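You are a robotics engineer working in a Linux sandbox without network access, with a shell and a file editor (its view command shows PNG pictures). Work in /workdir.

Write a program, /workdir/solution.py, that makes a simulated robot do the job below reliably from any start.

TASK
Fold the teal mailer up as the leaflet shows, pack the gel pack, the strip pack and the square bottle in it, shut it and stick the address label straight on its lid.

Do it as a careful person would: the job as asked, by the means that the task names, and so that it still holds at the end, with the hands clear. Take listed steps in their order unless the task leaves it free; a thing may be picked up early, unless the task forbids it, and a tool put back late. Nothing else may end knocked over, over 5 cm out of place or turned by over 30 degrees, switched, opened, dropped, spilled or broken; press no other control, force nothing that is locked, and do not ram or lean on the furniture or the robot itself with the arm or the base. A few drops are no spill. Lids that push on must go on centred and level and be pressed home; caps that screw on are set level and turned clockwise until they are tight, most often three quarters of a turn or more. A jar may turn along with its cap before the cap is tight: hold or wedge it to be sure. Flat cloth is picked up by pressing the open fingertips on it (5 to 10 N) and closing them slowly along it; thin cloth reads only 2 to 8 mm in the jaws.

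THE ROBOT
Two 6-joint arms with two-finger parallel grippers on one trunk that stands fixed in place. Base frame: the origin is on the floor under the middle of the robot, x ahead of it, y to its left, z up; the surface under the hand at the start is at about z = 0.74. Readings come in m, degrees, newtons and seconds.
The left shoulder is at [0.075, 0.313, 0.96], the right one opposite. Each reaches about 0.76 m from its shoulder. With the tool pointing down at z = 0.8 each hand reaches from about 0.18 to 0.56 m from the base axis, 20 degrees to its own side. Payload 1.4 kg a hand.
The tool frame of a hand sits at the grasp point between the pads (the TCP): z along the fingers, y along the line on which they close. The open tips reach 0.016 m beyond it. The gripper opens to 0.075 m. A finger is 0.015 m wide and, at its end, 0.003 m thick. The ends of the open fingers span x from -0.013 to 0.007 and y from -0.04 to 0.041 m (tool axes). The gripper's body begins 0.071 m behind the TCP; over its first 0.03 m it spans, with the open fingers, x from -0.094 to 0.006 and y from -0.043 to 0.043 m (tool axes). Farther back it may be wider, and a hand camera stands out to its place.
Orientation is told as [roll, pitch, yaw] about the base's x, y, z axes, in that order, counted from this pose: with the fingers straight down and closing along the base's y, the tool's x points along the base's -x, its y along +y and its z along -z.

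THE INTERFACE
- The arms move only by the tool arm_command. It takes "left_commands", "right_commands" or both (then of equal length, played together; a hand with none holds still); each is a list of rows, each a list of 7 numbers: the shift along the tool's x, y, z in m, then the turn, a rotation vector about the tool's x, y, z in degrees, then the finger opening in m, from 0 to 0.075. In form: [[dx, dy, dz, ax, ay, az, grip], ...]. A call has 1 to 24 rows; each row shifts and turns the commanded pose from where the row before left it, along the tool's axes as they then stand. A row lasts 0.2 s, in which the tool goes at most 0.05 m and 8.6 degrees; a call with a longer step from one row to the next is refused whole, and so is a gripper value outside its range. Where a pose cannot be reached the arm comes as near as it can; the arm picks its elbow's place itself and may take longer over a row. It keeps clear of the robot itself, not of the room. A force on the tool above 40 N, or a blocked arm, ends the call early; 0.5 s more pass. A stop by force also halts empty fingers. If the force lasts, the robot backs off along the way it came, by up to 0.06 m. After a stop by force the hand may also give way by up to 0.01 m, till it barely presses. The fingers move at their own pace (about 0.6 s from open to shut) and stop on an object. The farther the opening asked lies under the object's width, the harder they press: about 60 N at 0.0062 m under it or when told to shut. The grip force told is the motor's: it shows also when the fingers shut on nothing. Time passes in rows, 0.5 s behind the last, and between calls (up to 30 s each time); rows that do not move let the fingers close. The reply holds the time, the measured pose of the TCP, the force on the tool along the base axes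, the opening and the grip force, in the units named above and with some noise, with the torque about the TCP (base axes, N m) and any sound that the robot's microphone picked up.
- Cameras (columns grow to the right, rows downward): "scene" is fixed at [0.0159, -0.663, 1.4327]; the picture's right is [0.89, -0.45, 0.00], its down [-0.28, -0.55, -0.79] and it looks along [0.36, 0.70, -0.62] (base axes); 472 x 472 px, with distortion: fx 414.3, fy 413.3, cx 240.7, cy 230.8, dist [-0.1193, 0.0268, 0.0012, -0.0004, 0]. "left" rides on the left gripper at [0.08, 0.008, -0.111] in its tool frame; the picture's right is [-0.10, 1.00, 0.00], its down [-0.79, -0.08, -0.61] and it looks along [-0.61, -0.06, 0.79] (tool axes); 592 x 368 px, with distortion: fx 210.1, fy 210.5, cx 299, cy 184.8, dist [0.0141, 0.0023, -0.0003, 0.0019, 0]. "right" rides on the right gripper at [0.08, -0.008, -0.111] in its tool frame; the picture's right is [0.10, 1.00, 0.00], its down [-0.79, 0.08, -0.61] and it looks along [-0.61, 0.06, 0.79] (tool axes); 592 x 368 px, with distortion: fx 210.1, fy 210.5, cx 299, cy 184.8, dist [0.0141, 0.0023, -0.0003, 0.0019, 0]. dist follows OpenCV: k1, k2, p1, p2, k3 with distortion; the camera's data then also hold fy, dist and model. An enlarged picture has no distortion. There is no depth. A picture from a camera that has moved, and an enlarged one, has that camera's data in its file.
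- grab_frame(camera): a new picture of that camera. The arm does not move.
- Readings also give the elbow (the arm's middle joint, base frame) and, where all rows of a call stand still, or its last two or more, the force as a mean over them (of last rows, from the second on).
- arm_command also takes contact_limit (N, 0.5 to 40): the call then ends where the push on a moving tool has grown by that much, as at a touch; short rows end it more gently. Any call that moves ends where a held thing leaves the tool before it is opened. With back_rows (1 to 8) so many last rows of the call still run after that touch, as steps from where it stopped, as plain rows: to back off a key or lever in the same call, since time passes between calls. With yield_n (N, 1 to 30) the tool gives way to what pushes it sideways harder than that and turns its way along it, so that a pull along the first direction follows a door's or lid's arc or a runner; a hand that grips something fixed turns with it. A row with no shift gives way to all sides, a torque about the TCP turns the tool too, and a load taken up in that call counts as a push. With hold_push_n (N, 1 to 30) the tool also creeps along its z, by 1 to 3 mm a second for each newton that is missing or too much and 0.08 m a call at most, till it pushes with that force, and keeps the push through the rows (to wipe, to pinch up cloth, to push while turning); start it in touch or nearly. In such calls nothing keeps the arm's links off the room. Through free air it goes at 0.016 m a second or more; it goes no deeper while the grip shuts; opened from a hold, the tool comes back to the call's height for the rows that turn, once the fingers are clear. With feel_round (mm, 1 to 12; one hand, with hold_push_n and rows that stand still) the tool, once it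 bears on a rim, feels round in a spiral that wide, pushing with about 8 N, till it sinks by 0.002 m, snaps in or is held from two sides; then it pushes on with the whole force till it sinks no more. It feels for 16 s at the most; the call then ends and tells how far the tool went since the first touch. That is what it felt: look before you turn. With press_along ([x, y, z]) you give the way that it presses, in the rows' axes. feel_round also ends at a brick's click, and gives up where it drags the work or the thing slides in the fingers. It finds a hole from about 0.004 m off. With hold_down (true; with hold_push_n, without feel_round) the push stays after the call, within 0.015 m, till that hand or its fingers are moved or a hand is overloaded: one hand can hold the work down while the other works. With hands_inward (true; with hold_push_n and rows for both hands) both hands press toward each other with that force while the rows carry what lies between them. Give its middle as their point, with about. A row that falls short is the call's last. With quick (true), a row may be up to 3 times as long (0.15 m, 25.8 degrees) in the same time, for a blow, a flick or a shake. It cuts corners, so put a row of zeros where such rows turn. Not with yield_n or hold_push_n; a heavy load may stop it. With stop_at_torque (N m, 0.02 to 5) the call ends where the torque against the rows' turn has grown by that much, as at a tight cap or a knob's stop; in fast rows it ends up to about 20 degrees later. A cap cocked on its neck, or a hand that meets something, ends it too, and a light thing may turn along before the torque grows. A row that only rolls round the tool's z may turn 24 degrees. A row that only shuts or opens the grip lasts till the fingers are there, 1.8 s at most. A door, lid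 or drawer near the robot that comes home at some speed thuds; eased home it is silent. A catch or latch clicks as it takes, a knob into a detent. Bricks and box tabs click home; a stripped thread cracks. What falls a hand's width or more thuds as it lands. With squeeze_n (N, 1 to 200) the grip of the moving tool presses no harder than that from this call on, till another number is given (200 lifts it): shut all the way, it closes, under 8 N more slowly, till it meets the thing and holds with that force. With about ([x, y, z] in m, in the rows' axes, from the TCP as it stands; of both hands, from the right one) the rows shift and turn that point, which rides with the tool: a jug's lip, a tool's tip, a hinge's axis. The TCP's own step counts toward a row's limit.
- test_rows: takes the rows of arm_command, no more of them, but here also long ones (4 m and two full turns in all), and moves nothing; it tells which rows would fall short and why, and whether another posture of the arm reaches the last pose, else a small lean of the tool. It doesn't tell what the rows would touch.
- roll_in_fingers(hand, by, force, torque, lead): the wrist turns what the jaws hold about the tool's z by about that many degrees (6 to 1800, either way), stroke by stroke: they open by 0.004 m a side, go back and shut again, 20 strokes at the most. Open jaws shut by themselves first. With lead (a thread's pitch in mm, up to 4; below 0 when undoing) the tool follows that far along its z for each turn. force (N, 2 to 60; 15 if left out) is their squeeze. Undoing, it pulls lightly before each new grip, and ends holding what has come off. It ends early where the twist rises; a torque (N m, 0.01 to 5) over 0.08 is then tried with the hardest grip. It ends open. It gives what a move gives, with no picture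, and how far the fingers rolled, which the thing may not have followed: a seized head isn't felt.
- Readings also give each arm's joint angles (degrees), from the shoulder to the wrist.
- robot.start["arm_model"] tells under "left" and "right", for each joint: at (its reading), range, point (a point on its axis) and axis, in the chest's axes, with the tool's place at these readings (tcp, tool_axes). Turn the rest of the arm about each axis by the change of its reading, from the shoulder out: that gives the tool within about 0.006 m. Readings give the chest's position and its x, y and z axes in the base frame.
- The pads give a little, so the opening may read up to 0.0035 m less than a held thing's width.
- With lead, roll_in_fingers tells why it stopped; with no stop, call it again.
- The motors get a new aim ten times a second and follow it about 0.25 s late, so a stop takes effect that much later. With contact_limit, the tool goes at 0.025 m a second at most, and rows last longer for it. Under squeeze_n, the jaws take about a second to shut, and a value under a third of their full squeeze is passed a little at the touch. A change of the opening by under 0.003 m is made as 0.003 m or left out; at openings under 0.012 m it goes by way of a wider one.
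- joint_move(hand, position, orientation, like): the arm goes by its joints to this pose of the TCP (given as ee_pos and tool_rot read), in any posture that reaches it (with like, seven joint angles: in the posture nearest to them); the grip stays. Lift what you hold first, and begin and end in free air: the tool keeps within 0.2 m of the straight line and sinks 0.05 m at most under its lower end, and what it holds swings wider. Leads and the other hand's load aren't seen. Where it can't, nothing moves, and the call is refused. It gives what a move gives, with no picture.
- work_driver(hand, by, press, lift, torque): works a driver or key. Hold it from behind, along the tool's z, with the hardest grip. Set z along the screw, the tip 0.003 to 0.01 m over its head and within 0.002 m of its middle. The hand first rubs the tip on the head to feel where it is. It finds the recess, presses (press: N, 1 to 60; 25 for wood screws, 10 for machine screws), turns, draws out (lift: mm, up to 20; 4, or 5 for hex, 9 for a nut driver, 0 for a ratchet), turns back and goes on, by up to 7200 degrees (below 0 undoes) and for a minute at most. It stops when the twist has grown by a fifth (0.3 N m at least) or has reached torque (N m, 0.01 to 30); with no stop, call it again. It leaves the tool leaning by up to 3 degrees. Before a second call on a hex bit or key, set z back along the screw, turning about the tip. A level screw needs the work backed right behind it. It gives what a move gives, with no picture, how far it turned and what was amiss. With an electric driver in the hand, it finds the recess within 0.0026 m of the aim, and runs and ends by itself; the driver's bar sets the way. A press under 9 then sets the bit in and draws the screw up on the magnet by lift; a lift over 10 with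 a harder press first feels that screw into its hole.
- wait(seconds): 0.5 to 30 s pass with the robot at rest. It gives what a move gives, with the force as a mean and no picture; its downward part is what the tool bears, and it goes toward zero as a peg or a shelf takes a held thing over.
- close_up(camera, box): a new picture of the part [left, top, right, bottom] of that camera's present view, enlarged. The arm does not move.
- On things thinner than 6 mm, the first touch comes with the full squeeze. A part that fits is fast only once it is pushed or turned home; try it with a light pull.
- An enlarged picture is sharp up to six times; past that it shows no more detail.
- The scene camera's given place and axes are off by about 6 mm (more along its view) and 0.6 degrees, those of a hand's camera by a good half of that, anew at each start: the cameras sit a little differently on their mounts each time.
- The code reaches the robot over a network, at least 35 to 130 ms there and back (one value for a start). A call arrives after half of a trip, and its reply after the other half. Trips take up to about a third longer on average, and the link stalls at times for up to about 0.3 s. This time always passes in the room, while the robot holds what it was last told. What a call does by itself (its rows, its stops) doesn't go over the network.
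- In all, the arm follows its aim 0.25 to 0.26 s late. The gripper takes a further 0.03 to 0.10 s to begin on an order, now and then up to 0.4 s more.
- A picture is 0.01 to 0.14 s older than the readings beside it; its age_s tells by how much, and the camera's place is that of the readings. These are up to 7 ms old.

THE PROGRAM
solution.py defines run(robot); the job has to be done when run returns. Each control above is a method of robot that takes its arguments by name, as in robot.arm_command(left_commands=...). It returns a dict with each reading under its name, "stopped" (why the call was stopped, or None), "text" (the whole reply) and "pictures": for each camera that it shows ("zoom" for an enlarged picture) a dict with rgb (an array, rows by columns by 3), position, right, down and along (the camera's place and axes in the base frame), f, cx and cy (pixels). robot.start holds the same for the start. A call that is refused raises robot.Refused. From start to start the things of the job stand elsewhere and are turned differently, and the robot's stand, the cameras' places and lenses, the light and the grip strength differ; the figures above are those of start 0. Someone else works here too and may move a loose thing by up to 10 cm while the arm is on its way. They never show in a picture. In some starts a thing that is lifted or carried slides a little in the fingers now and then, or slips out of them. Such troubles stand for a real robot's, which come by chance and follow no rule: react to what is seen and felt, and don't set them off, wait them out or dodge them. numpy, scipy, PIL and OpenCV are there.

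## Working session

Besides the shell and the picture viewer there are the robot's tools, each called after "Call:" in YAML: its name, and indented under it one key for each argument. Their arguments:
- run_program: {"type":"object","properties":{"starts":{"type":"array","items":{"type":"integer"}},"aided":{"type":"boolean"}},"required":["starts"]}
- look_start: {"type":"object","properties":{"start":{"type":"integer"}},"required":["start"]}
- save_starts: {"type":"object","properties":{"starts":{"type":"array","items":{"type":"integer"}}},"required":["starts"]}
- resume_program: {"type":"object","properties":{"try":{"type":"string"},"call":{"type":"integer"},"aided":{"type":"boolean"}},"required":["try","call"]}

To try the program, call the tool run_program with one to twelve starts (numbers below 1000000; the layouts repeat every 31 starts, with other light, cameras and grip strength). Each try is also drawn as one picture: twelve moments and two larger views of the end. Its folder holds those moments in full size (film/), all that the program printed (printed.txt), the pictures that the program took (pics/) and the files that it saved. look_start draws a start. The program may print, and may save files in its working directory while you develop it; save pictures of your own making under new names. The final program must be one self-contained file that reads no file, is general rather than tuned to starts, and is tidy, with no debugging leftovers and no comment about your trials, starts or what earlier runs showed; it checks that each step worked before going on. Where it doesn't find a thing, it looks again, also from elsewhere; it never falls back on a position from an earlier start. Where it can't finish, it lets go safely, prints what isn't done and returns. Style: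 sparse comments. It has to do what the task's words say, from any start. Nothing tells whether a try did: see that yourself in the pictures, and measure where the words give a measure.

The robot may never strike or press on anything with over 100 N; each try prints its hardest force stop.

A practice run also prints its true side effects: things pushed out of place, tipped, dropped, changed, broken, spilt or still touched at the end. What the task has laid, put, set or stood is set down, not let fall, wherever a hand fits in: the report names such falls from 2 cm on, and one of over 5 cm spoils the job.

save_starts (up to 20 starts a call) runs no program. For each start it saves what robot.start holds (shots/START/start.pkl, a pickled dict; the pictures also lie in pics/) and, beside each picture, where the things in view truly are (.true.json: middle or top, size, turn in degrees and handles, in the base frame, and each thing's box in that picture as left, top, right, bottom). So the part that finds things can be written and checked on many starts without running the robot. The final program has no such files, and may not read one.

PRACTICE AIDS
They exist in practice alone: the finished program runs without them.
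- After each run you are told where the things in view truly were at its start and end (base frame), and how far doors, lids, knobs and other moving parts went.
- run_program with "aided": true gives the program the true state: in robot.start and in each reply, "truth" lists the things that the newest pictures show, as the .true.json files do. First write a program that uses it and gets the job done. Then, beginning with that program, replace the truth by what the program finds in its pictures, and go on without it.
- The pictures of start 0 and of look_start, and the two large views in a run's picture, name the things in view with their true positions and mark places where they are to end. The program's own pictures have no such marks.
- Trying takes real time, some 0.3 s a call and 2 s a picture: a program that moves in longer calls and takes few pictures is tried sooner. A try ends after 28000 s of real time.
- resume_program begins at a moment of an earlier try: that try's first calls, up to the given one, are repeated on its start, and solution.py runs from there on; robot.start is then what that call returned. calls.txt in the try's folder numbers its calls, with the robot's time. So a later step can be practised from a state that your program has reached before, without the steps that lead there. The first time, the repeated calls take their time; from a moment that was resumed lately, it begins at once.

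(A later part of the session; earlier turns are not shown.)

```bash
cd /workdir; cat src/j_label.py
```

```text
# ---------------------------------------------------------------- the label
# Its frame: y runs from the edge that stands off the feeder to the top of the text.

LABEL_PLACE = flat(20, 0, 0, 58.5)
LABEL_CORNERS = np.array([(46, -46, 0), (46, 46, 0), (-46, 46, 0), (-46, -46, 0)], float)
DIAGONAL, ACROSS = unit((-1, 1, 0)), unit((1, 1, 0))
SHUT_BOX = np.vstack([block((-99.8, 99.8), (-55.5, 55.5), (0,)), block((-99.8, 99.8), (-52.5, 55.5), (59.5,))])


def along_outline(corners, count=14):
    return np.vstack([np.linspace(a, b, count + 2)[1:-1] for a, b in zip(corners, np.roll(corners, -1, 0))])


def filled(mask):
    """The largest part of a mask, without its holes."""
    out = np.zeros(mask.shape, 'u1')
    contours = cv2.findContours(mask.astype('u1'), cv2.RETR_EXTERNAL, cv2.CHAIN_APPROX_NONE)[0]
    return cv2.drawContours(out, sorted(contours, key=cv2.contourArea)[-1:], -1, 1, -1)


def label_pixels(shot, expected):
    """The bright patch at and round the place where the label is expected."""
    core, near = (np.zeros(shot.light.shape, 'u1') for _ in range(2))
    for mask, scale in ((core, 0.7), (near, 1.7)):
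        corners = apply(expected, LABEL_CORNERS * scale)
        cv2.fillConvexPoly(mask, np.clip(shot.project(corners), -2000, 2000).astype('i4'), 1)
    white = shot.kinds['white'] & (shot.masked < 0.5)
    if (white & (core > 0)).sum() < 0.1 * core.sum() + 1:
        return core * 0
    bright = cv2.blur(shot.light, (3, 3)) > 0.8 * np.percentile(shot.light[white & (core > 0)], 70)
    patch = shot.kinds['white'] & morph(morph(bright, cv2.MORPH_OPEN, 2), cv2.MORPH_CLOSE, 17) & (near > 0)
    count, parts = cv2.connectedComponents(morph(patch, cv2.MORPH_OPEN, 13).astype('u1'))
    return filled(parts == 1 + np.bincount(parts[core > 0], minlength=count + 1)[1:].argmax())


def fit_outline(views, outline, spread, least_shown=0.5):
    """Values that lay an outline on the masks' borders in the views (shot, mask, hidden), and the share that agrees."""
    fields = [cv2.blur(cv2.distanceTransform(1 - mask, cv2.DIST_L2, 5) - cv2.distanceTransform(mask, cv2.DIST_L2, 5), (3, 3))
              for _, mask, _ in views]

    def misses(u):
        points = outline(u * spread)
        return np.concatenate([sample(field, shot.project(points)) * apply(inv(shot.T), points)[:, 2] / shot.picture['f']
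                               for (shot, _, _), field in zip(views, fields)])

    u = np.zeros(len(spread))
    for reach in (16, 12, 8, 6, 4, 3, 2, 1.5, 1.5):
        shown = np.concatenate([shot.within(uv) & (sample(hidden, uv) < 0.5)
                                for shot, _, hidden in views for uv in [shot.project(outline(u * spread))]])
        r, J = misses(u), slopes(misses, u)
        w = shown / (1 + (r / reach) ** 2) ** 2 / reach ** 2
        u = u - np.linalg.solve(np.eye(len(u)) + J.T @ (J * w[:, None]), u + J.T @ (w * r))
    return u * spread, (abs(misses(u))[shown] < 2).sum() / max(shown.sum(), least_shown * len(shown))


def drooping(points, along, across):
    """Points of the label where it hangs from its first corner."""
    return points - Z * (along * (points @ DIAGONAL / 130 + 0.5) ** 2 + across * (points @ ACROSS / 65) ** 2)[:, None]


class Corner:
    """A pinch on the right corner of the label's free edge."""
    AT, SLOPE = vec(33, -31, 0), 27

    def __init__(self, flip, slant, bend):
        self.bend = bend
        self.ahead = vec(-sin(slant), cos(slant), 0)
        self.local = pose(self.AT, np.c_[np.cross(flip * Z, self.ahead), flip * Z, self.ahead])

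    def lifting(self, label, bend, shift, twist=0, pull=0, grip=0):
        """The corner bent up, twisted in its own plane, and moved along and off the label."""
        T = label @ pose((0, *shift)) @ about(self.AT + Y * 16, X * -bend) @ about(self.AT, Z * -twist) @ self.local
        return Aim(T, grip, Z * pull, touch=(LABEL,))

    def reaching(self, label, back):
        """The open fingers level with the label's free edge."""
        aim = self.lifting(label, self.bend, (-16 * (1 - cos(self.bend)), -16 * sin(self.bend) + 3), grip=28)
        aim.T = shifted(aim.T, label[:3, :3] @ self.ahead * -back)
        return aim

    def prising(self, label, twist, pull):
        """The twist makes the glue let go from the side edge on, under a pull too light to tip the feeder."""
        return [self.lifting(label, 55, shift, twist * turned, pull * pulled) for shift, turned, pulled in (
            ((0, 0), 0.4, 0.75), ((2, 4), 1, 1), ((6, 14), 1, 0.5), ((10, 25), 0.7, 0), ((18, 38), 0.3, 0))]

    def leaving(self, label):
        return [self.lifting(label, bend, shift) for bend, shift in ((55, (25, 50)), (48, (30, 85)), (40, (25, 120)))]

    def over(self, lid, height):
        """The held label's pose, with the pinch this high over its place and the drooping top edge level."""
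        return shifted(lid, Z * height) @ about(self.AT, X * -self.SLOPE) @ about(self.AT, Y * 5)


class Labeller(Packer):
    # Over the lid: the left fingertips' x, y and height, and the hand's yaw and lean.
    VIEWS = (20, 0, 170, 90, 22), (-90, 10, 150, 70, 25)
    LAID = 9

    def on_lid(self, x, y, z, yaw, lean, toward=0, press=0):
        return Aim(self.sight.place @ hand((x, y, z), yaw, lean, toward), 0, -Z * press, touch=NAMES)

    def box_in(self, shot):
        """Where the shut mailer stands by one picture, and the share of its outline that agrees."""
        place = self.sight.place
        rim = along_outline(SHUT_BOX[cv2.convexHull(shot.project(apply(place, SHUT_BOX)).astype('f4'), returnPoints=False)[:, 0]])
        hidden = np.maximum(shot.masked, morph(shot.label, cv2.MORPH_DILATE, 9))
        mask = filled(morph(shot.card + shot.label > 0, cv2.MORPH_CLOSE, 13))
        values, share = fit_outline([(shot, mask, hidden)], lambda v: apply(place @ flat(*v), rim), vec(8, 8, 4, 1.5), 0.25)
        return place @ flat(*values), share

    def watch(self, label):
        """Two pictures of the shut mailer from above; each camera's pose is put right by the mailer's outline."""
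        def viewing(*values):
            return [{self.left: self.on_lid(*values)}]

        shots, places = [], []
        for view in self.VIEWS:
            self.travel(self.left, self.plan_scenes(viewing, view, (20, 15, 20, 20, 15))[0][self.left], rest=2)
            shot = self.sight.zoom('left', apply(self.sight.place, np.vstack([SHUT_BOX, SHUT_BOX * (0.8, 1, 2)])), 14)
            self.finder.sort_pixels(shot)
            keep_shots(self, 'watch', [shot])
            shot.label = label_pixels(shot, self.sight.place @ LABEL_PLACE if label is None else label)
            place, share = self.box_in(shot)
            log('box', share, (inv(self.sight.place) @ place)[:3, 3], bearing((inv(self.sight.place) @ place)[:, 0]))
            if share < 0.4:
                return None
            shots.append(shot)
            places.append(place)
        self.sight.expect_place(blend(*places, 0.5), 2)
        for shot, place in zip(shots, places):
            shot.T = self.sight.place @ inv(place) @ shot.T
        return shots

    def watch_box(self, label=None):
        for _ in range(3):
            shots = self.watch(label)
            if shots:
                return shots
            self.sight.expect_place(self.covering([self.sight.shoot('left'), self.sight.shoot('scene')]), 6)
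        raise Failure('the mailer does not look shut')

    def lid_angle(self, shots):
        """The fold of the lid at which its print looks alike from both sides."""
        def likeness(angle):
            points = apply(self.lid_frame(angle), block(np.arange(-92, -25, 0.7), np.arange(135, 210, 0.7), (-HALF,)))
            return np.corrcoef([sample(shot.light, shot.project(points)) for shot in shots])[0, 1]

        return max(range(60, 100), key=likeness)

    def press_lid(self, x, most):
        """Presses on the lid near its front edge, rocking a little, till it is down."""
        arm = self.right

        def pressing(yaw, lean, toward):
            return [{arm: self.on_lid(x, -34, z, yaw, lean, toward, press)} for z, press in ((115, 0), (85, 0), (59.5, 5))]

        above, near, down = (scene[arm] for scene in self.plan_scenes(pressing, (90, 12, 180), (60, 12, 60)))
        self.travel(arm, above, near)
        self.go(arm, down, speed=30, rest=2)
        for press in np.linspace(7, most, 3):
            if arm.at[2, 3] > TABLE + 62:
                self.go(arm, *[Aim(shifted(down.T, self.way(d)), 0, -Z * press * share) for d, share in (
                    (X * 9, 0.5), (X * -9, 1), (Y * 9, 0.5), (Y * -6, 1), (Y * 0, 1))], speed=40, rest=3)
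                snap(self, 'repress', ('left',), arm=arm)
        self.go(arm, down, rest=10)
        self.go(arm, near, above, speed=60)
        self.park(arm)

    def make_sure_shut(self):
        for x, most in ((0, 12), (-45, 15), (45, 18), (0, 22), (None, None)):
            angle = self.lid_angle(self.watch_box())
            log('lid', angle, ang('lid'))
            if angle > 90:
                return
            if x is None or angle < 68:
                raise Failure('the lid does not go down')
            self.park(self.left)
            self.press_lid(x, most)

    def label_in(self, shots, expected, spread):
        """The label's frame and corners as the pictures show them, or None."""
        def frame(v):
            return turned @ about(Corner.AT, v[3:6]) @ pose(v[:3])

        rim, views = along_outline(LABEL_CORNERS), [(shot, shot.label, shot.masked) for shot in shots]
        for angle in (0, -15, 15, -30, 30):
            turned = expected @ about(Corner.AT, Z * angle)
            values, share = fit_outline(views, lambda v: apply(frame(v), drooping(rim, *v[6:])), spread)
            log('label', angle, share, values)
            if share > 0.55:
                return frame(values), apply(frame(values), drooping(LABEL_CORNERS, *values[6:]))

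    def spot_label(self):
        arm = self.right
        for _ in range(5):
            old = self.places[LABEL]
            out = old[:2, 3] - (60, -300)
            lean = np.interp(np.linalg.norm(out), (420, 560), (8, 24))
            self.travel(arm, Aim(in_reach(arm, hand(old[:3, 3] + Z * 70, bearing(out), lean), 18), 75), rest=2)
            shots = [self.glance(arm)]
            keep_shots(self, 'feeder', shots)
            if not self.find(LABEL, shots, old):
                self.seek(LABEL)
            elif np.linalg.norm((self.places[LABEL] - old)[:3, 3]) < 30:
                return self.places[LABEL]
        raise Failure('the label is not to be seen')

    def nudged(self, angle):
        return self.sight.place @ about(X * -140, Z * angle)

    def nudge(self, angle):
        """The open fingers push the shut mailer by its front edge, away from the robot and round to the left."""
        arm = self.left
        aims = [Aim(self.nudged(a) @ hand((15, y, z), 90), 75) for a, y, z in (
            (0, -90, 90), (0, -90, 44), *((a, -71, 44) for a in np.linspace(0, angle, 5)), (angle, -88, 44), (angle, -95, 95))]
        self.travel(arm, aims[0])
        self.go(arm, *aims[1:], speed=35)
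        self.sight.expect_place(self.nudged(angle), 8)
        self.watch_box()
        log('nudged', angle, err(self))
        self.park(arm)

    def pull_label(self, corner, label):
        """True if the label has come off; else it is let go of again."""
        arm = self.right
        self.travel(arm, corner.reaching(label, 45), rest=2)
        self.go(arm, corner.reaching(label, 0), speed=60, rest=2)
        snap(self, 'reached', ('right',), arm=arm)
        for twist, pull in ((15, 4), (20, 6), (20, 9)):
            self.go(arm, corner.lifting(label, corner.bend, (0, -3)), speed=40, rest=3)
            self.go(arm, *corner.prising(label, twist, pull), speed=25, spin=20, rest=2)
            log('prised', twist, arm.force, arm.lag, SPY.truth.get('label feeder'))
            for aim, most in zip(corner.leaving(label), (6.5, 12, 12)):
                if arm.force[2] < most:
                    self.go(arm, aim, speed=35, rest=2)
                    log('leaving', arm.force, arm.lag)
            snap(self, 'peeled', ('right',), arm=arm)
            if arm.force[2] < 6.5:
                return True
        self.go(arm, corner.lifting(label, corner.bend, (0, -3)), speed=40, rest=2)
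        self.go(arm, corner.reaching(label, 0), rest=3)
        self.go(arm, corner.reaching(label, 45), speed=40)
        snap(self, 'gaveup', ('right',), arm=arm)
        return False

    def peel_label(self):
        arm, label = self.right, self.spot_label()

        def labelling(flip, slant, bend, angle=0):
            corner = Corner(flip, slant, bend)
            laid = corner.over(self.nudged(abs(angle)) @ LABEL_PLACE, self.LAID) @ corner.local
            return [{arm: aim} for aim in (corner.reaching(label, 45), corner.reaching(label, 0), corner.prising(label, 15, 4)[1],
                                           corner.leaving(label)[-1], Aim(shifted(laid, Z * 80), 0), Aim(laid, 0, touch=NAMES),
                                           Aim(backed(laid, 35), 12, touch=NAMES))]

        for bearable in (0, 0.3):
            *stance, angle = self.plan(labelling, (5, 32, 1), (32, 12, 27), SIGNS[1], strict=False)
            if abs(angle) < 3 or np.square(self.wants(labelling(*stance))).sum() < bearable:
                break
            self.nudge(min(abs(angle) + 4, 27))
            label = self.spot_label()
        corner = Corner(*self.plan(labelling, (5, 32), (32, 12), SIGNS[1]))
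        if self.pull_label(corner, label):
            hover = corner.over(self.sight.place @ LABEL_PLACE, 75) @ corner.local
            self.go(arm, *joint_line(arm, arm.goal, shifted(hover, Z * 45)), hover, speed=100, rest=2)
            return corner

    def held_label(self, corner):
        held = self.right.at @ inv(corner.local)
        return self.label_in(self.watch_box(held @ about(Corner.AT, ACROSS * -12)), held, vec(8, 8, 5, 10, 10, 10, 15, 8))

    def lay_label(self, corner):
        """Brings the label's top edge over its place, sets it down there and lowers the rest; False if none is held."""
        arm, seen = self.right, self.held_label(corner)
        for _ in range(2):
            # The pinch can hold a fold in the label. It springs out as the fingers ease, while the glue keeps it on them.
            if seen is None or seen[1][1:3, 2].mean() > arm.at[2, 3] - 38:
                self.go(arm, Aim(arm.goal, 5), rest=3)
                self.go(arm, Aim(arm.goal, 0), rest=3)
                seen = self.held_label(corner)
        if seen is None:
            return False
        for left in range(5, -1, -1):
            (frame, corners), lid = seen, self.sight.place @ LABEL_PLACE
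            edge, pivot = corners[1:3].mean(0), apply(lid, Y * 46)
            level = self.way(Y) * np.degrees(unit(corners[1] - corners[2])[2])
            # Lying flat, the label will be turned as its frame is twisted about the upright.
            *_, z, w = Rotation.from_matrix(lid[:3, :3].T @ turn(level) @ frame[:3, :3]).as_quat()
            twist = level + Z * (1.8 - wrap(2 * bearing((w, z))))
            start, pinch = pose(pivot - edge) @ about(edge, twist) @ arm.at, apply(inv(frame), arm.at[:3, 3])
            log('hover', apply(inv(lid), corners).ravel(), self.sight.place[:3, :3].T @ twist, pinch, label_truth(self))
            if not left or np.linalg.norm((pivot - edge)[:2]) < 2.5 and np.linalg.norm(twist) < 1.5 and edge[2] < pivot[2] + 18:
                break
            self.go(arm, shifted(start, Z * 11), speed=40, rest=2)
            seen = None
            with suppress(Failure):
                seen = self.held_label(corner)
            if seen is None:
                break
        save(self, 'hover')
        self.go(arm, shifted(start, Z * 6), start, speed=15, rest=1)
        snap(self, 'touch', ('left',), arm=arm); log(label_truth(self))
        ends = [(x, np.hypot(46 - y, z), bearing((46 - y, z)))
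                for x, y, z in (apply(inv(lid), start[:3, 3]), (pinch[0] - 0.7, pinch[1] + 1, self.LAID))]
        self.go(arm, *[pose(apply(lid, (x, 46 - r * cos(a), r * sin(a))), start) for x, r, a in np.linspace(*ends, 7)],
                speed=20, rest=2)
        snap(self, 'laid', ('left',), arm=arm); log(label_truth(self))
        return True

    def label_miss(self, give):
        """How the label's top edge lies from where it belongs, or None; the label may stand off the lid by some give."""
        shots = self.watch_box()
        place = self.sight.place @ LABEL_PLACE
        seen = self.label_in(shots, place, vec(7, 7, give, give, give, 5, 1, 1))
        if seen:
            right, left = apply(inv(place), seen[1][1:3])
            log('miss', (right + left) / 2 - Y * 46, bearing(right - left), label_truth(self))
            return flat(*(right + left)[:2] / 2, bearing(right - left), 0) @ pose(Y * -46)

    def straighten_label(self):
        """Slides the pinched label, which lies but loosely on the lid, till it is in its place."""
        arm, start, last = self.right, self.right.goal, np.inf
        for _ in range(3):
            miss = self.label_miss(3)
            size = np.inf if miss is None else np.linalg.norm(apply(miss, LABEL_CORNERS) - LABEL_CORNERS, axis=1).max()
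            if size > 0.85 * last:
                self.go(arm, start, speed=15, spin=5, rest=2)
            if size < 5 or size >= 0.85 * last:
                return
            place, start, last = self.sight.place @ LABEL_PLACE, arm.goal, size
            self.go(arm, place @ inv(place @ miss) @ start, speed=15, spin=5, rest=2)

    def release_label(self):
        arm, helper = self.right, self.left

        def pinning(x, y, *stance):
            return [{helper: self.on_lid(x, y, z, *stance, press)} for z, press in ((95, 0), (66, 0), (58.5, 7))]

        above, near, pinned = (scene[helper] for scene in self.plan_scenes(pinning, (10, 8, 55, 22, 15), (14, 20, 50, 15, 50)))
        self.travel(helper, above, near)
        self.go(helper, pinned.T, pinned, speed=25, rest=1)
        self.go(arm, Aim(shifted(arm.goal, Z * 4), 12), rest=3)
        snap(self, 'open', ('left',), arm=arm)
        self.go(arm, backed(arm.goal, 35), speed=40)
        snap(self, 'out', ('left',), arm=arm); log(label_truth(self))
        self.go(arm, shifted(arm.goal, Z * 50))
        self.go(helper, pinned.T, above, speed=60)

    def smooth_label(self):
        """One hand holds the mailer down while the other strokes the label, from its middle outward."""
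        arm, holder = self.right, self.left

        def stroke(x, y, yaw, lean):
            return self.on_lid(x, y, 58.5, yaw, lean, yaw + 90, 4)

        def stroking(yaw, lean, *holding):
            held = self.on_lid(-68, 0, 58.5, *holding, 11)
            return [{holder: held, arm: stroke(x, y, yaw, lean)} for x, y in ((-20, 0), (60, 38), (60, -38))]

        stance = self.plan(stroking, (90, 15, 70, 28, 0), (20, 12, 40, 12, 40))
        held = stroking(*stance)[0][holder]
        self.travel(holder, Aim(shifted(held.T, Z * 35), 0), shifted(held.T, Z * 8))
        self.go(holder, held.T, held, speed=30)
        middle = stroke(20, 0, *stance[:2]).T
        self.travel(arm, Aim(shifted(middle, Z * 35), 0))
        for s in (1, -1):
            self.go(arm, shifted(middle, Z * 8), middle, speed=50)
            lanes = [(20 + 40 * x * (-1) ** k, s * 12.5 * k) for k in range(4) for x in (1, -1)]
            self.go(arm, *[stroke(x, y, *stance[:2]) for x, y in [(20, 0)] + lanes], speed=50)
            snap(self, 'wiped', ('left',), arm=arm); log(label_truth(self))
            self.go(arm, arm.goal, shifted(arm.goal, Z * 25), speed=60)
        self.go(holder, held.T, shifted(held.T, Z * 35), speed=60)
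        self.park(arm)

    def stick_label(self):
        for _ in range(3):
            corner = self.peel_label()
            if corner and self.lay_label(corner):
                break
            self.park(self.right)
        else:
            raise Failure('the label does not come off its feeder')
        self.straighten_label()
        self.release_label()
        self.smooth_label()
        miss = self.label_miss(1)
        self.park(self.left)
        if miss is None:
            raise Failure('the label is not to be seen on the lid')
        offset, skew = np.linalg.norm(miss[:2, 3]), bearing(miss[:, 0])
        log('done', miss[:2, 3], skew, label_truth(self))
        if abs(skew) > 4 or offset > 8:
            raise Failure(f'the label sits {offset:.0f} mm and {abs(skew):.0f} degrees off its place')


# ---------------------------------------------------------------- the job

class Job(Labeller):
    def stand_down(self):
        """Sets down what is carried, opens both hands and draws them back."""
        if self.carried:
            with suppress(Failure, self.robot.Refused):
                self.put_back(*self.carried)
        for arm in (self.left, self.right):
            with suppress(Failure, self.robot.Refused):
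                self.go(arm, Aim(arm.at), Aim(arm.at, min(75, max(36, arm.width + 10))), rest=2, squeeze_n=200)
        for arm in (self.left, self.right):
            with suppress(Failure, self.robot.Refused):
                self.go(arm, in_reach(arm, backed(arm.goal, 70)), speed=80)
                self.park(arm)

    def work(self):
        steps = [('find the things', self.survey), ('make room', self.make_room), ('fold the front wall', self.fold_front),
                 ('fold the back wall', self.fold_back), ('fold the side walls', self.fold_sides), ('pack', self.fill),
                 ('fold the lid in', self.close), ('see that it is shut', self.make_sure_shut),
                 ('stick the label straight', self.stick_label)]
        for k, (_, step) in enumerate(steps):
            try:
                step()
                save(self, step.__name__)
            except (Failure, self.robot.Refused) as trouble:
                log(traceback.format_exc())
                print(f'Stopped: {trouble}. Not done: {", ".join(name for name, _ in steps[k:])}.')
                return self.stand_down()
        print('The mailer is folded, packed, shut and labelled.')


def run(robot):
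    Job(robot).work()
```

```bash
cd /workdir; cat src/e_job.py src/b_arm.py
```

```text
# ---------------------------------------------------------------- planning moves

ASIDES = 0, 110, -110


def hand(p, yaw, lean=0.0, toward=None):
    """Fingertips at p, the sloping side of the fingers toward yaw, the tips leaning toward a bearing."""
    toward = yaw if toward is None else toward
    return pose(p, turn(vec(sin(toward), -cos(toward), 0) * lean) @ turn(Z * yaw) @ DOWN)


def sided(s, T):
    """A hand's pose in the mailer's frame, mirrored where s is -1."""
    return np.diag([s, 1, 1, 1]) @ T @ np.diag([1, s, 1, 1])


def backed(T, d):
    return T @ pose((0, 0, -d))


def in_reach(arm, T, room=6):
    """The pose, drawn toward the shoulder or else turned as far as the arm needs."""
    inward = unit((vec(60, 300 * arm.side, 0) - T[:3, 3]) * (1, 1, 0))
    for d in range(0, 200, 8):
        if arm.room(shifted(T, inward * d)) > room:
            return shifted(T, inward * d)
    for _ in range(4):
        T = pose(T[:3, 3], forward(arm.side, np.clip(inverse(arm.side, T)[0], LOW + 2, HIGH - 2)))
    return T


def joint_line(arm, A, B):
    a, b = inverse(arm.side, A)[0], inverse(arm.side, B)[0]
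    n = int(max(np.linalg.norm(A[:3, 3] - B[:3, 3]) / 28, abs(a - b).max() / 12)) + 1
    swept = [forward(arm.side, a + t * (b - a)) for t in np.arange(1, n) / n]
    straight = [pose(p, T) for p, T in zip(np.linspace(A[:3, 3], B[:3, 3], n + 1)[1:], swept)]
    return (straight if all(arm.room(T) > 1 for T in straight) else swept) + [B]


class Mover:
    # The room wanted: to joint limits, the table, the trunk, things from casing and fingers, and the other arm.
    ROOM = vec(6, 12, 20, 12, 5, 20)
    edge = 0.0

    def __init__(self, robot):
        self.robot = robot
        self.body = Body(robot)
        self.left, self.right = self.body.left, self.body.right
        self.sight = Sight(robot, self.body)
        self.finder = Finder(self.sight)
        self.places, self.things, self.cards = {}, {}, {}

    def other(self, arm):
        return self.left if arm is self.right else self.right

    def go(self, arm, *path, **options):
        return self.body.move({arm: list(path)}, **options)

    def rest_pose(self, arm):
        return hand((300, 290 * arm.side, 940), -45 * arm.side, 25)

    def way(self, v, s=1):
        return self.sight.place[:3, :3] @ (vec(*v) * (s, 1, 1))

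    def card(self, changes):
        """Points on each panel after these changes to the folds and the place."""
        folds = {**self.sight.folds, **changes}
        place = folds.pop('place', self.sight.place)
        key = tuple(folds.values())
        if key not in self.cards:
            if len(self.cards) > 300:
                self.cards.clear()
            self.cards[key] = {name: apply(T, POINTS[name]) for name, T in frames(folds).items()}
        return {name: apply(place, points) for name, points in self.cards[key].items()}

    def obstacles(self, changes):
        return {name: p[p[:, 2] > TABLE + 8] for name, p in {**self.card(changes), **self.things}.items()}

    def crowding(self, changes):
        """How far the mailer would fall short of room to the things, the trunk and the table's edge."""
        card = np.vstack(list(self.card(changes).values()))[::3]
        gaps = [cKDTree(points).query(card, distance_upper_bound=60)[0].min() for points in self.things.values()]
        gaps += [card[:, 0].min() - 150, apply(changes['place'], block((-70, 70), (-54, 54), (0,)))[:, 0].min() - self.edge + 15]
        return np.maximum(0, 1 - np.array(gaps) / 25)

    def postures(self, arm, aim=None):
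        """Where the arm is and, if it pushes, where it is commanded to be."""
        aim = aim or Aim(arm.goal, arm.grip, arm.push)
        poses = [aim.T] + ([bent(arm.side, aim.T, aim.push)] if np.linalg.norm(aim.push) > 3 else [])
        return [Posture(arm.side, T, aim.grip) for T in poses]

    def room(self, scenes):
        """The room of each hand in each scene (arm -> aim); an arm that is left out stays where it is."""
        present, found = {arm: self.postures(arm) for arm in (self.left, self.right)}, []
        for scene in scenes:
            placed = {**present, **{arm: self.postures(arm, aim) for arm, aim in scene.items()}}
            apart = min(a.gap(b) for a in placed[self.left] for b in placed[self.right])
            parts = self.obstacles({k: v for aim in scene.values() for k, v in aim.folds.items()})
            for arm, aim in scene.items():
                me = placed[arm][0]
                firm, soft = (np.vstack([NOTHING] + [p for name, p in parts.items() if (name in aim.touch) == touched])
                              for touched in (False, True))
                casing, finger = hand_gaps(aim.T, aim.grip, NOTHING if aim.holds_on else firm)
                casing = min(casing, hand_gaps(aim.T, aim.grip, NOTHING if aim.holds_on else soft)[0])
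                found.append((min(arm.room(p.T) for p in placed[arm]), me.table_gap(),
                              min(p.trunk_gap() for p in placed[arm]),
                              min(casing, me.link_gap(firm), me.link_gap(soft)), finger, apart))
        return np.array(found)

    def wants(self, scenes):
        """How far the scenes fall short of the room wanted."""
        flips = 0
        for arm in (self.left, self.right):
            joints = [inverse(arm.side, scene[arm].T)[0][5] for scene in scenes if arm in scene]
            flips += (abs(np.diff(joints)) > 170).sum()
        moved = [self.crowding(aim.folds) for scene in scenes for aim in scene.values() if 'place' in aim.folds]
        return np.r_[np.ravel(moved), np.maximum(0, 1 - self.room(scenes) / self.ROOM).ravel(), 10.0 * flips]

    def plan(self, make, usual, spread, choices=((),), brush=12, strict=True):
        """Values near the usual ones, after one of the choices, for which the scenes from make have room."""
        def cost(choice, values):
            return np.square(self.wants(make(*choice, *values))).sum()

        found = []
        for choice in sorted(choices, key=lambda choice: cost(choice, usual)):
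            values = search(lambda values: self.wants(make(*choice, *values)), usual, spread)
            found.append((cost(choice, values), (*choice, *values)))
            if found[-1][0] < 0.3:
                break
        best = min(found)[1]
        least = self.room(make(*best)).min(0)
        log('plan', make.__name__, np.round(best), least.round(), min(found)[0], why(self, make(*best)))
        if strict and (least < (0, -2, -5, -brush, -brush, -8)).any():
            raise NoRoom('the hands have no room')
        return best

    def plan_scenes(self, make, *ranges):
        return make(*self.plan(make, *ranges))

    def route(self, arm, T, grip):
        """A clear way from where the hand is to T."""
        A, best = arm.goal, (np.inf, None)
        for rise, out in [(0, 0)] + [(r, o) for o in (0, 70, 150) for r in (30, 70, 120, 180, 240)]:
            tops = [pose((*E[:2, 3], max(E[2, 3], min(A[2, 3], T[2, 3]) + rise)), E) for E in (A, T)]
            tops = [shifted(E, (-out / 3, out * arm.side, 0)) for E in tops] if rise else []
            stops = [A, *tops, T]
            aims = [Aim(E, grip) for P, Q in zip(stops, stops[1:]) for E in joint_line(arm, P, Q)]
            cost = (rise + out) / 500 + 3 * np.square(self.wants([{arm: aim} for aim in aims])[:-7]).sum()
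            if cost < best[0]:
                best = cost, aims
            if best[0] < 0.3 + rise / 500:
                break
        if best[0] > 2:
            log('route', arm.name, best[0], self.room([{arm: aim} for aim in best[1]]).min(0).round(), len(best[1]), why(self, [{arm: aim} for aim in best[1]]))
        return best[1]

    def travel(self, arm, aim, *then, **options):
        if arm.strayed:
            self.body.jump(arm, arm.at)
        return self.go(arm, *self.route(arm, aim.T, aim.grip), *then, **options)

    def park(self, arm):
        self.travel(arm, Aim(self.rest_pose(arm), arm.grip), speed=200)

    def overview(self, arms, aside=0):
        """Pictures of the table from above, ending in the rest pose."""
        shots = []
        for x, z, lean in ((300, 1010, 0), (470, 1000, 18), (None, None, None)):
            self.body.move({arm: [Aim(hand((x, (300 + aside) * arm.side, z), 0, lean) if x else self.rest_pose(arm), 0)]
                            for arm in arms}, speed=200, rest=1)
            shots += [self.sight.shoot(arm.name) for arm in arms]
        return shots

    def note_thing(self, name, place):
        self.places[name] = place
        if name == LABEL:
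            self.things[name] = solid(place @ pose((0, 25, -FEEDER_TOP / 2)), (120, 143, FEEDER_TOP), 15)
        else:
            self.things[name] = solid(place @ pose(Z * SIZES[name][2] / 2), SIZES[name])

    def find(self, name, shots, near=None):
        """Looks for a thing in the pictures: on its side of the table, or at a place and then round about it."""
        x, y, _ = np.moveaxis(GRID, 2, 0)
        table = (x > self.edge) & (x < 820) & (abs(y) < 600)
        if near is None:
            areas = [((y < -100) if name == LABEL else (y > -50), 0.45)]
        else:
            areas = [(np.hypot(x - near[0, 3], y - near[1, 3]) < reach, least) for reach, least in ((22, 0.7), (150, 0.45))]
        for area, least in areas:
            score, place = self.finder.search(name, shots, table & area, self.places)
            if score > least:
                fitted = self.finder.refine(name, shots, place)
                if np.linalg.norm((fitted - place)[:3, 3]) < 22:
                    self.note_thing(name, fitted)
                    log('find', name, score, off(name, fitted))
                    return True
        log('missed', name, score)
        return False

    def seek(self, name):
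        """Looks for a thing all over its side of the table, from one place after another."""
        arm = self.right if name == LABEL else self.left
        self.park(arm)
        for aside in ASIDES:
            shots = self.overview([arm], aside)
            for shot in shots:
                self.finder.sort_pixels(shot)
            keep_shots(self, 'lost', shots)
            if self.find(name, shots):
                return
        raise Failure(f'the {name} is not to be seen')

    def find_blank(self):
        """Finds the flat mailer; returns the pictures taken for it."""
        for aside in ASIDES:
            shots = self.overview((self.left, self.right), aside) + [self.sight.shoot('scene')]
            if self.sight.find_blank(shots[-3:] if aside == 0 else shots) > 0.3:
                shares = [self.sight.fit([shot], (24, 18, 12, 8, 5, 3, 3)) for shot in shots[::-1][:3]]
                log('fit', np.array(shares) * 100)
                if max(shares) > 0.4:
                    return shots
        raise Failure('the mailer is not to be seen')

    def survey(self):
        shots = self.find_blank()
        for arm in (self.left, self.right):
            self.calibrate(arm)
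        for shot in shots:
            self.finder.sort_pixels(shot)
        keep_shots(self, 'survey', shots)
        self.map_table(shots)

    def map_table(self, shots):
        bare, (x, y, _) = self.finder.bare_table(shots), np.moveaxis(GRID, 2, 0)
        self.edge, border = self.finder.free_table(bare)
        far = border[(border[:, 0] > self.edge + 300) & (abs(border[:, 1]) < 450)]
        self.things.update(border=border, leaflet=np.vstack([far + (0.3 * z, 0, z) for z in range(15, 200, 25)]))
        log('edge', self.edge, len(far))
        for name in SIZES:
            if not self.find(name, [shot for shot in shots if shot.camera == ('right' if name == LABEL else 'left')]):
                self.seek(name)
        known = np.vstack([*self.card({}).values(), *(self.things[name] for name in SIZES)])
        self.things['clutter'] = self.finder.clutter(~bare & (x > self.edge + 20) & (x < 750) & (y > 300), known)

    def calibrate(self, arm):
        centre, s, tips = apply(self.sight.place, (0, 40, 0)), arm.side, False
        ahead = bearing(centre - (60, 300 * s, 0))
        for back, height, yaw, lean, toward in ((60, 110, 0, 25, 0), (30, 70, -60, 25, -40), (10, 60, 0, 15, 0),
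                                                (50, 70, 70, 25, 50)):
            p = centre + (-back * cos(ahead), -back * sin(ahead), height)
            self.go(arm, Aim(in_reach(arm, hand(p, ahead + s * yaw, lean, ahead + s * toward)), 0 if tips else 75), rest=1)
            tips = tips or self.sight.see_fingertips(arm)
            self.sight.fit([self.sight.shoot(arm.name)], (14, 10, 6, 4, 3))
        self.go(arm, Aim(self.rest_pose(arm), 0))


# ---------------------------------------------------------------- arms

WRIST = vec(-44.0, 0, -166.3)
TIP = vec(0, 0, 16.0)
UPPER, FORE, FORE_RISE, DROP = 264.0, np.hypot(245, 60), bearing((245, 60)), 74.0
LOW = vec(-140, -88, 20, -88, -88, -118)
HIGH = vec(140, 118, 175, 88, 88, 118)
STIFFNESS = vec(80, 80, 80, 10, 11, 10) * np.radians(1000)
FRICTION = vec(0.24, 0.54, 0.45, 0.31, 0.37, 0.33)
SIDE = {'left': 1, 'right': -1}


def forward(side, q):
    """Pose of the fingertips for joint angles q."""
    pitch, rise = q[1] + q[2] + q[3] - 180, 90 + FORE_RISE - q[1] - q[2]
    r = 20 + UPPER * sin(q[1]) + FORE * cos(rise) - DROP * sin(pitch)
    z = 960 + UPPER * cos(q[1]) + FORE * sin(rise) - DROP * cos(pitch)
    R = turn(Z * q[0]) @ turn(Y * pitch) @ turn(X * q[4]) @ turn(Z * q[5]) @ DOWN
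    return pose(vec(60 + r * cos(q[0]), 300 * side + r * sin(q[0]), z) + R @ (TIP - WRIST), R)


def inverse(side, T):
    """Joint angles for a fingertip pose, and the room left to the nearest limit."""
    w = apply(T, WRIST - TIP) - (60, 300 * side, 960)
    swing = bearing(w)
    R = turn(-Z * swing) @ T[:3, :3] @ DOWN
    pitch = bearing((R[2, 2], R[0, 2]))
    lean = -np.degrees(np.arcsin(np.clip(R[1, 2], -1, 1)))
    r, z = np.hypot(w[0], w[1]) - 20 + DROP * sin(pitch), w[2] + DROP * cos(pitch)
    d = np.hypot(r, z)
    up = bearing((r, z)) + np.degrees(np.arccos(min(1, (UPPER ** 2 + d * d - FORE ** 2) / (2 * UPPER * d))))
    rise = bearing((r - UPPER * cos(up), z - UPPER * sin(up)))
    q = vec(swing, 90 - up, FORE_RISE + up - rise, pitch + 90 - FORE_RISE + rise, lean, bearing((R[1, 1], R[1, 0])))
    return q, min((q - LOW).min(), (HIGH - q).min()) + min(0, UPPER + FORE - d)


def levers(side, q):
    """The torque on each joint for a unit push of the fingertips along x, y and z."""
    return np.array([forward(side, q + d)[:3, 3] - forward(side, q)[:3, 3] for d in np.eye(6) / 100]) * np.degrees(100)


def axes(side, q):
    return np.array([rotvec(forward(side, q + d) @ inv(forward(side, q))) for d in np.eye(6) / 100]) * 100


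def bent(side, T, push):
    """The pose to command so that the fingertips push like this at T."""
    q = inverse(side, T)[0]
    return forward(side, q + levers(side, q) @ push / STIFFNESS)


class Aim:
    """A waypoint: the fingertips' pose, opening and push, the folds that have changed by then, and what may be touched."""

    def __init__(self, T, grip=None, push=(0, 0, 0), folds=None, touch=(), twist=(0, 0, 0)):
        self.T, self.grip, self.folds, self.touch, self.holds_on = T, grip, folds or {}, touch, False
        self.push, self.twist = np.array(push, float), np.array(twist, float)


class Arm:
    """One arm. Its poses are those of the point between the fingertips."""

    def __init__(self, name, reading):
        self.name, self.side = name, SIDE[name]
        self.bias, self.slack, self.strayed = np.zeros(6), np.zeros(6), False
        self.note(reading)
        self.grip = min(75.0, self.width)
        self.restart(self.read)

    def note(self, reading):
        R = Rotation.from_euler('xyz', reading[self.name + '_tool_rot'], degrees=True).as_matrix() @ DOWN
        self.read = pose(np.array(reading[self.name + '_ee_pos']) * 1000, R) @ pose(TIP)
        self.width = reading[self.name + '_grip_width'] * 1000

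    def restart(self, T):
        self.sent, self.wanted, self.push, self.twist = T, T, np.zeros(3), np.zeros(3)

    def to_true(self, T, bias=None):
        q = inverse(self.side, T)[0]
        return forward(self.side, q + (self.bias if bias is None else bias)) @ inv(forward(self.side, q)) @ T

    def to_read(self, T):
        return self.to_true(T, -self.bias)

    def room(self, T):
        return inverse(self.side, self.to_read(T))[1]

    @property
    def at(self):
        return self.to_true(self.read)

    @property
    def goal(self):
        return self.to_true(self.wanted)

    @property
    def lag(self):
        return np.linalg.norm((self.wanted - self.read)[:3, 3])

    @property
    def force(self):
        """The push of the fingertips, from how far the soft joints have given."""
        q = inverse(self.side, self.read)[0]
        given = inverse(self.side, self.sent)[0] - q
        A = levers(self.side, q) / (STIFFNESS * FRICTION)[:, None]
        return np.linalg.lstsq(A, given / FRICTION, rcond=None)[0]

    def stiffness(self, along):
        return 1 / (np.square(levers(self.side, inverse(self.side, self.read)[0]) @ along) / STIFFNESS).sum() / np.radians(1)

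    def push_for(self, shift):
        """How much more push it takes to make up for this shift of the fingertips."""
        J = levers(self.side, inverse(self.side, self.read)[0])
        return np.linalg.solve(J.T @ (J / STIFFNESS[:, None]) * np.radians(1), shift)

    def commands(self, stations):
        """Poses to command so that the joints, with their give and friction, pass through these stations."""
        last, out = inverse(self.side, self.read)[0], []
        for T, grip, (push, twist) in stations:
            q, room = inverse(self.side, T)
            if room < -30 or room < -12 and np.linalg.norm((forward(self.side, np.clip(q, LOW, HIGH)) - T)[:3, 3]) > 40:
                raise Failure(f'the {self.name} arm cannot reach far enough')
            self.slack, last = np.clip(self.slack + (q - last) / 0.25, -1, 1), q
            give = levers(self.side, q) @ push / STIFFNESS if push.any() else 0
            give = give + (axes(self.side, q) @ twist / STIFFNESS if twist.any() else 0)
            out.append((forward(self.side, np.clip(q + FRICTION * self.slack + give, LOW, HIGH)), grip))
        return out


def row(A, B, grip):
    step = pose(TIP) @ inv(A) @ B @ pose(-TIP)
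    return [*map(float, step[:3, 3] / 1000), *map(float, rotvec(step)), float(np.clip(grip, 0, 75)) / 1000]


def rows_needed(A, B, speed, spin):
    step = row(A, B, 0)
    return max(np.linalg.norm(step[:3]) * 5000 / speed, np.linalg.norm(step[3:6]) * 5 / spin)


class Body:
    """Sends fingertip paths of one or both arms to the robot."""

    def __init__(self, robot):
        self.robot = robot
        self.left, self.right = Arm('left', robot.start), Arm('right', robot.start)
        self.clicks = 0

    def note(self, reply):
        for arm in (self.left, self.right):
            arm.note(reply)
            if reply['stopped']:
                arm.restart(arm.read)
                arm.strayed = True
        return self.hear(reply)

    def hear(self, reply):
        self.clicks += str(reply.get('heard')).count('click')
        return reply

    def move(self, paths, speed=150, spin=32, rest=0, again=2, **options):
        """Plays lists of poses or aims (arm -> list) in step. Where card springs out of the fingers, it goes on."""
        stations = {arm: [(arm.wanted, arm.grip, np.array([arm.push, arm.twist]))] for arm in paths}
        count, leg_of_station, leg_of_row = max(map(len, paths.values())), [], []
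        for k in range(count):
            legs, n = {}, 1
            for arm, path in paths.items():
                A, g, f = stations[arm][-1]
                aim = path[min(k, len(path) - 1)]
                aim = aim if isinstance(aim, Aim) else Aim(aim)
                B = arm.to_read(aim.T)
                n = max(n, rows_needed(A, B, speed, spin), np.linalg.norm(aim.push - f[0]) / 3)
                legs[arm] = A, B, g, g if aim.grip is None else aim.grip, f, np.array([aim.push, aim.twist])
            n = int(np.ceil(n - 1e-6))
            leg_of_station += [k] * n
            for arm, (A, B, g, h, f, e) in legs.items():
                stations[arm] += [(blend(A, B, t), g + (h - g) * t, f + (e - f) * t) for t in np.arange(1, n + 1) / n]
        tracks = {arm: [(arm.sent, arm.grip)] + arm.commands(s[1:] + s[-1:] * rest) for arm, s in stations.items()}
        rows, due = {arm: [] for arm in paths}, {arm: [] for arm in paths}
        for i, k in enumerate(leg_of_station + [count - 1] * rest):
            n = int(max(rows_needed(t[i][0], t[i + 1][0], 240, 42) for t in tracks.values())) + 1
            leg_of_row += [k] * n
            for arm, t in tracks.items():
                steps = [blend(t[i][0], t[i + 1][0], j / n) for j in range(n + 1)]
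                rows[arm] += [row(A, B, t[i + 1][1]) for A, B in zip(steps, steps[1:])]
                due[arm] += [stations[arm][:i + 2][-1][0]] * n
        for arm in paths:
            arm.sent, (arm.wanted, arm.grip, (arm.push, arm.twist)) = tracks[arm][-1][0], stations[arm][-1]
        holders = {other: [Aim(other.goal, other.grip, other.push)] for other in (self.left, self.right)
                   if other not in paths and other.push.any()}
        for i in range(0, len(leg_of_row), 24):
            part = {arm.name + '_commands': r[i:i + 24] for arm, r in rows.items()}
            reply = self.note(self.robot.arm_command(**part, **options))
            if reply['stopped']:
                if holders:
                    self.move(holders, again=0)
                slipped = re.findall(r'row (\d+).*left the tool', reply['stopped'])
                if slipped and again:
                    done = min(i + int(slipped[0]), len(leg_of_row)) - 1
                    for arm in paths:
                        arm.grip = rows[arm][done][6] * 1000
                    remaining = {arm: path[min(leg_of_row[done], len(path) - 1):] for arm, path in paths.items()}
                    return self.move(remaining, speed, spin, rest, again - 1, **options)
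                break
            for arm in paths:
                short = arm.name + ' hand out of reach' in reply['text']
                arm.strayed |= short
                if short and np.linalg.norm((due[arm][:i + 24][-1] - arm.read)[:3, 3]) > 30:
                    arm.restart(arm.read)
                    raise Failure(f'the {arm.name} hand cannot reach far enough')
        return reply

    def jump(self, arm, T):
        """A move by the joints, which also renews the commanded pose."""
        goal = arm.to_read(T)
        angles = Rotation.from_matrix(goal[:3, :3] @ DOWN).as_euler('xyz', degrees=True)
        try:
            reply = self.robot.joint_move(hand=arm.name, position=(apply(goal, -TIP) / 1000).tolist(),
                                          orientation=angles.tolist())
        except self.robot.Refused:
            return False
        arm.restart(goal)
        arm.strayed = False
        return not self.note(reply)['stopped']
```

```bash
cd /workdir; R=runs/148_start1025; ls $R/pics | grep png | tail -22; tail -75 $R/calls.txt | cut -c1-200
```

```text
445_left.png
448_zoom.png
449_left.png
450_right.png
457_zoom.png
458_left.png
462_zoom.png
463_left.png
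464_right.png
554_zoom.png
556_zoom.png
558_right.png
570_zoom.png
572_zoom.png
576_zoom.png
578_zoom.png
581_zoom.png
583_zoom.png
587_zoom.png
589_zoom.png
617_zoom.png
619_zoom.png
499 803.7 s arm_command
500 804.5 s joint_move
501 809.9 s arm_command
502 813.3 s arm_command
503 813.4 s close_up
504 815.4 s arm_command
505 815.5 s close_up
506 819.9 s arm_command
507 819.9 s grab_frame
508 826.4 s arm_command
509 828.2 s arm_command
510 829.5 s arm_command
511 834.3 s arm_command
512 835.9 s arm_command
513 837.9 s arm_command
514 839.8 s arm_command
515 845.2 s arm_command
516 847.6 s arm_command
517 849.7 s arm_command
518 849.8 s close_up
519 851.8 s arm_command
520 851.8 s close_up
521 853.3 s arm_command
522 854.7 s arm_command
523 856.8 s arm_command
524 856.9 s close_up
525 858.9 s arm_command
526 859.0 s close_up
527 861.5 s arm_command
528 863.3 s arm_command
529 863.4 s close_up
530 865.4 s arm_command
531 865.5 s close_up
532 867.4 s arm_command
533 872.2 s arm_command
534 874.2 s arm_command
535 874.2 s close_up
536 876.3 s arm_command
537 876.3 s close_up
538 878.3 s arm_command
539 880.1 s arm_command
540 882.0 s arm_command
541 883.5 s arm_command
542 885.2 s arm_command
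543 886.4 s arm_command
544 887.1 s arm_command
545 889.1 s arm_command
546 891.1 s joint_move
547 893.0 s arm_command
548 894.8 s arm_command
549 895.6 s joint_move
550 900.8 s arm_command
551 902.1 s arm_command
552 907.6 s arm_command
553 913.0 s arm_command
554 913.7 s arm_command
555 915.3 s arm_command
556 917.3 s arm_command
557 922.7 s arm_command
558 928.1 s arm_command
559 928.8 s arm_command
560 930.4 s arm_command
561 932.4 s arm_command
562 935.0 s arm_command
563 937.0 s arm_command
564 937.1 s close_up
565 939.1 s arm_command
566 939.1 s close_up
567 941.7 s arm_command
568 943.2 s arm_command
569 944.8 s arm_command
570 946.4 s arm_command
571 947.6 s arm_command
572 949.1 s arm_command
573 950.3 s arm_command
```

```bash
cd /workdir; R=runs/148_start1025; rm -f pics/m.png; python3 dev/mont.py pics/m.png 4 0.7 $(ls $R/pics/*.png | tail -14); cat dev/mont.py; cat dev/lib.py
```

```text
import sys,cv2,numpy as np
def mont(files,out,cols=3,scale=1.0):
    ims=[cv2.imread(f) if isinstance(f,str) else f for f in files]
    ims=[cv2.resize(i,None,fx=scale,fy=scale,interpolation=cv2.INTER_AREA if scale<1 else cv2.INTER_CUBIC) for i in ims]
    h=max(i.shape[0] for i in ims);w=max(i.shape[1] for i in ims)
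    rows=(len(ims)+cols-1)//cols
    M=np.zeros((rows*h,cols*w,3),np.uint8)
    for k,i in enumerate(ims):
        M[k//cols*h:k//cols*h+i.shape[0],k%cols*w:k%cols*w+i.shape[1]]=i
        if isinstance(files[k],str): cv2.putText(M,files[k].split('/')[-1][:-4],(k%cols*w+3,k//cols*h+12),0,0.4,(0,255,255),1)
    cv2.imwrite(out,M)
if __name__=='__main__':
    mont(sys.argv[4:],sys.argv[1],int(sys.argv[2]),float(sys.argv[3]))
import glob,pickle,sys
exec(''.join(open(f).read() for f in sorted(glob.glob('/workdir/src/*.py'))))
np.set_printoptions(precision=1,suppress=True,linewidth=200)
def offline(path):
    d=pickle.load(open(path,'rb'));st=pickle.load(open('/workdir/shots/0/start.pkl','rb'))
    job=Job(type('R',(),dict(start=st)))
    vars(job).update({k: Pinch(*v[1:]) if isinstance(v, tuple) and v[:1] == ('Pinch',) else v for k, v in d['job'].items()}); vars(job.left).update(d['left']); vars(job.right).update(d['right'])
    job.sight.mount=d['mount'];job.sight.keep(d['x'],d['P']);return job
def log(*a): print(*[round(float(v),2) if isinstance(v,(float,np.floating)) else v for v in a])
def blank(x=450,y=0,yaw=-90,folds={}):
    job=Job(type('R',(),dict(start=pickle.load(open('/workdir/shots/0/start.pkl','rb')))))
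    job.sight.expect_place(flat(x,y,yaw),1)
    for k,v in folds.items(): job.sight.expect(k,v,1)
    for a in (job.left,job.right): a.restart(job.rest_pose(a));a.read=a.wanted;a.grip=0
    return job
def layout(k):
    """A dry job on a layout, from the truth."""
    things,places,edge,place=pickle.load(open('/workdir/dev/maps.pkl','rb'))[k]
    job=blank(*place[:2,3],bearing(place[:,0])); job.things,job.places,job.edge=things,places,edge
    return job
def load_shots(path):
    d=pickle.load(open(path,'rb')); job=blank(); job.sight.mount=d['mount']; job.sight.keep(d['x'],d['P']); out=[]
    for s in d['shots']:
        shot=Shot(s['camera'],{**s['picture'],'rgb':cv2.imdecode(s['picture']['rgb'],1)},job.body); shot.hands=s['hands']; shot.T=s['T']; out.append(shot)
    return job,out,d['truth']
def paint(shot,*masks):
    im=np.ascontiguousarray(shot.rgb[...,::-1]).astype('u1')
    for m,c in zip(masks,((0,0,255),(0,255,0),(255,0,0),(0,255,255))):
        cv2.drawContours(im,cv2.findContours(np.asarray(m).astype('u1'),cv2.RETR_LIST,cv2.CHAIN_APPROX_NONE)[0],-1,c,1)
    return im
def sheet(ims,cols,scale=1,out='/workdir/pics/m.png'):
    ims=[cv2.resize(i,None,fx=scale,fy=scale,interpolation=cv2.INTER_AREA if scale<1 else cv2.INTER_CUBIC) for i in ims]
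    h,w=max(i.shape[0] for i in ims),max(i.shape[1] for i in ims)
    ims=[np.pad(i,((0,h-i.shape[0]),(0,w-i.shape[1]),(0,0))) for i in ims]
    while len(ims)%cols: ims.append(ims[0]*0)
    cv2.imwrite(out,np.vstack([np.hstack(ims[i:i+cols]) for i in range(0,len(ims),cols)]))
def off(*a): return ''
```

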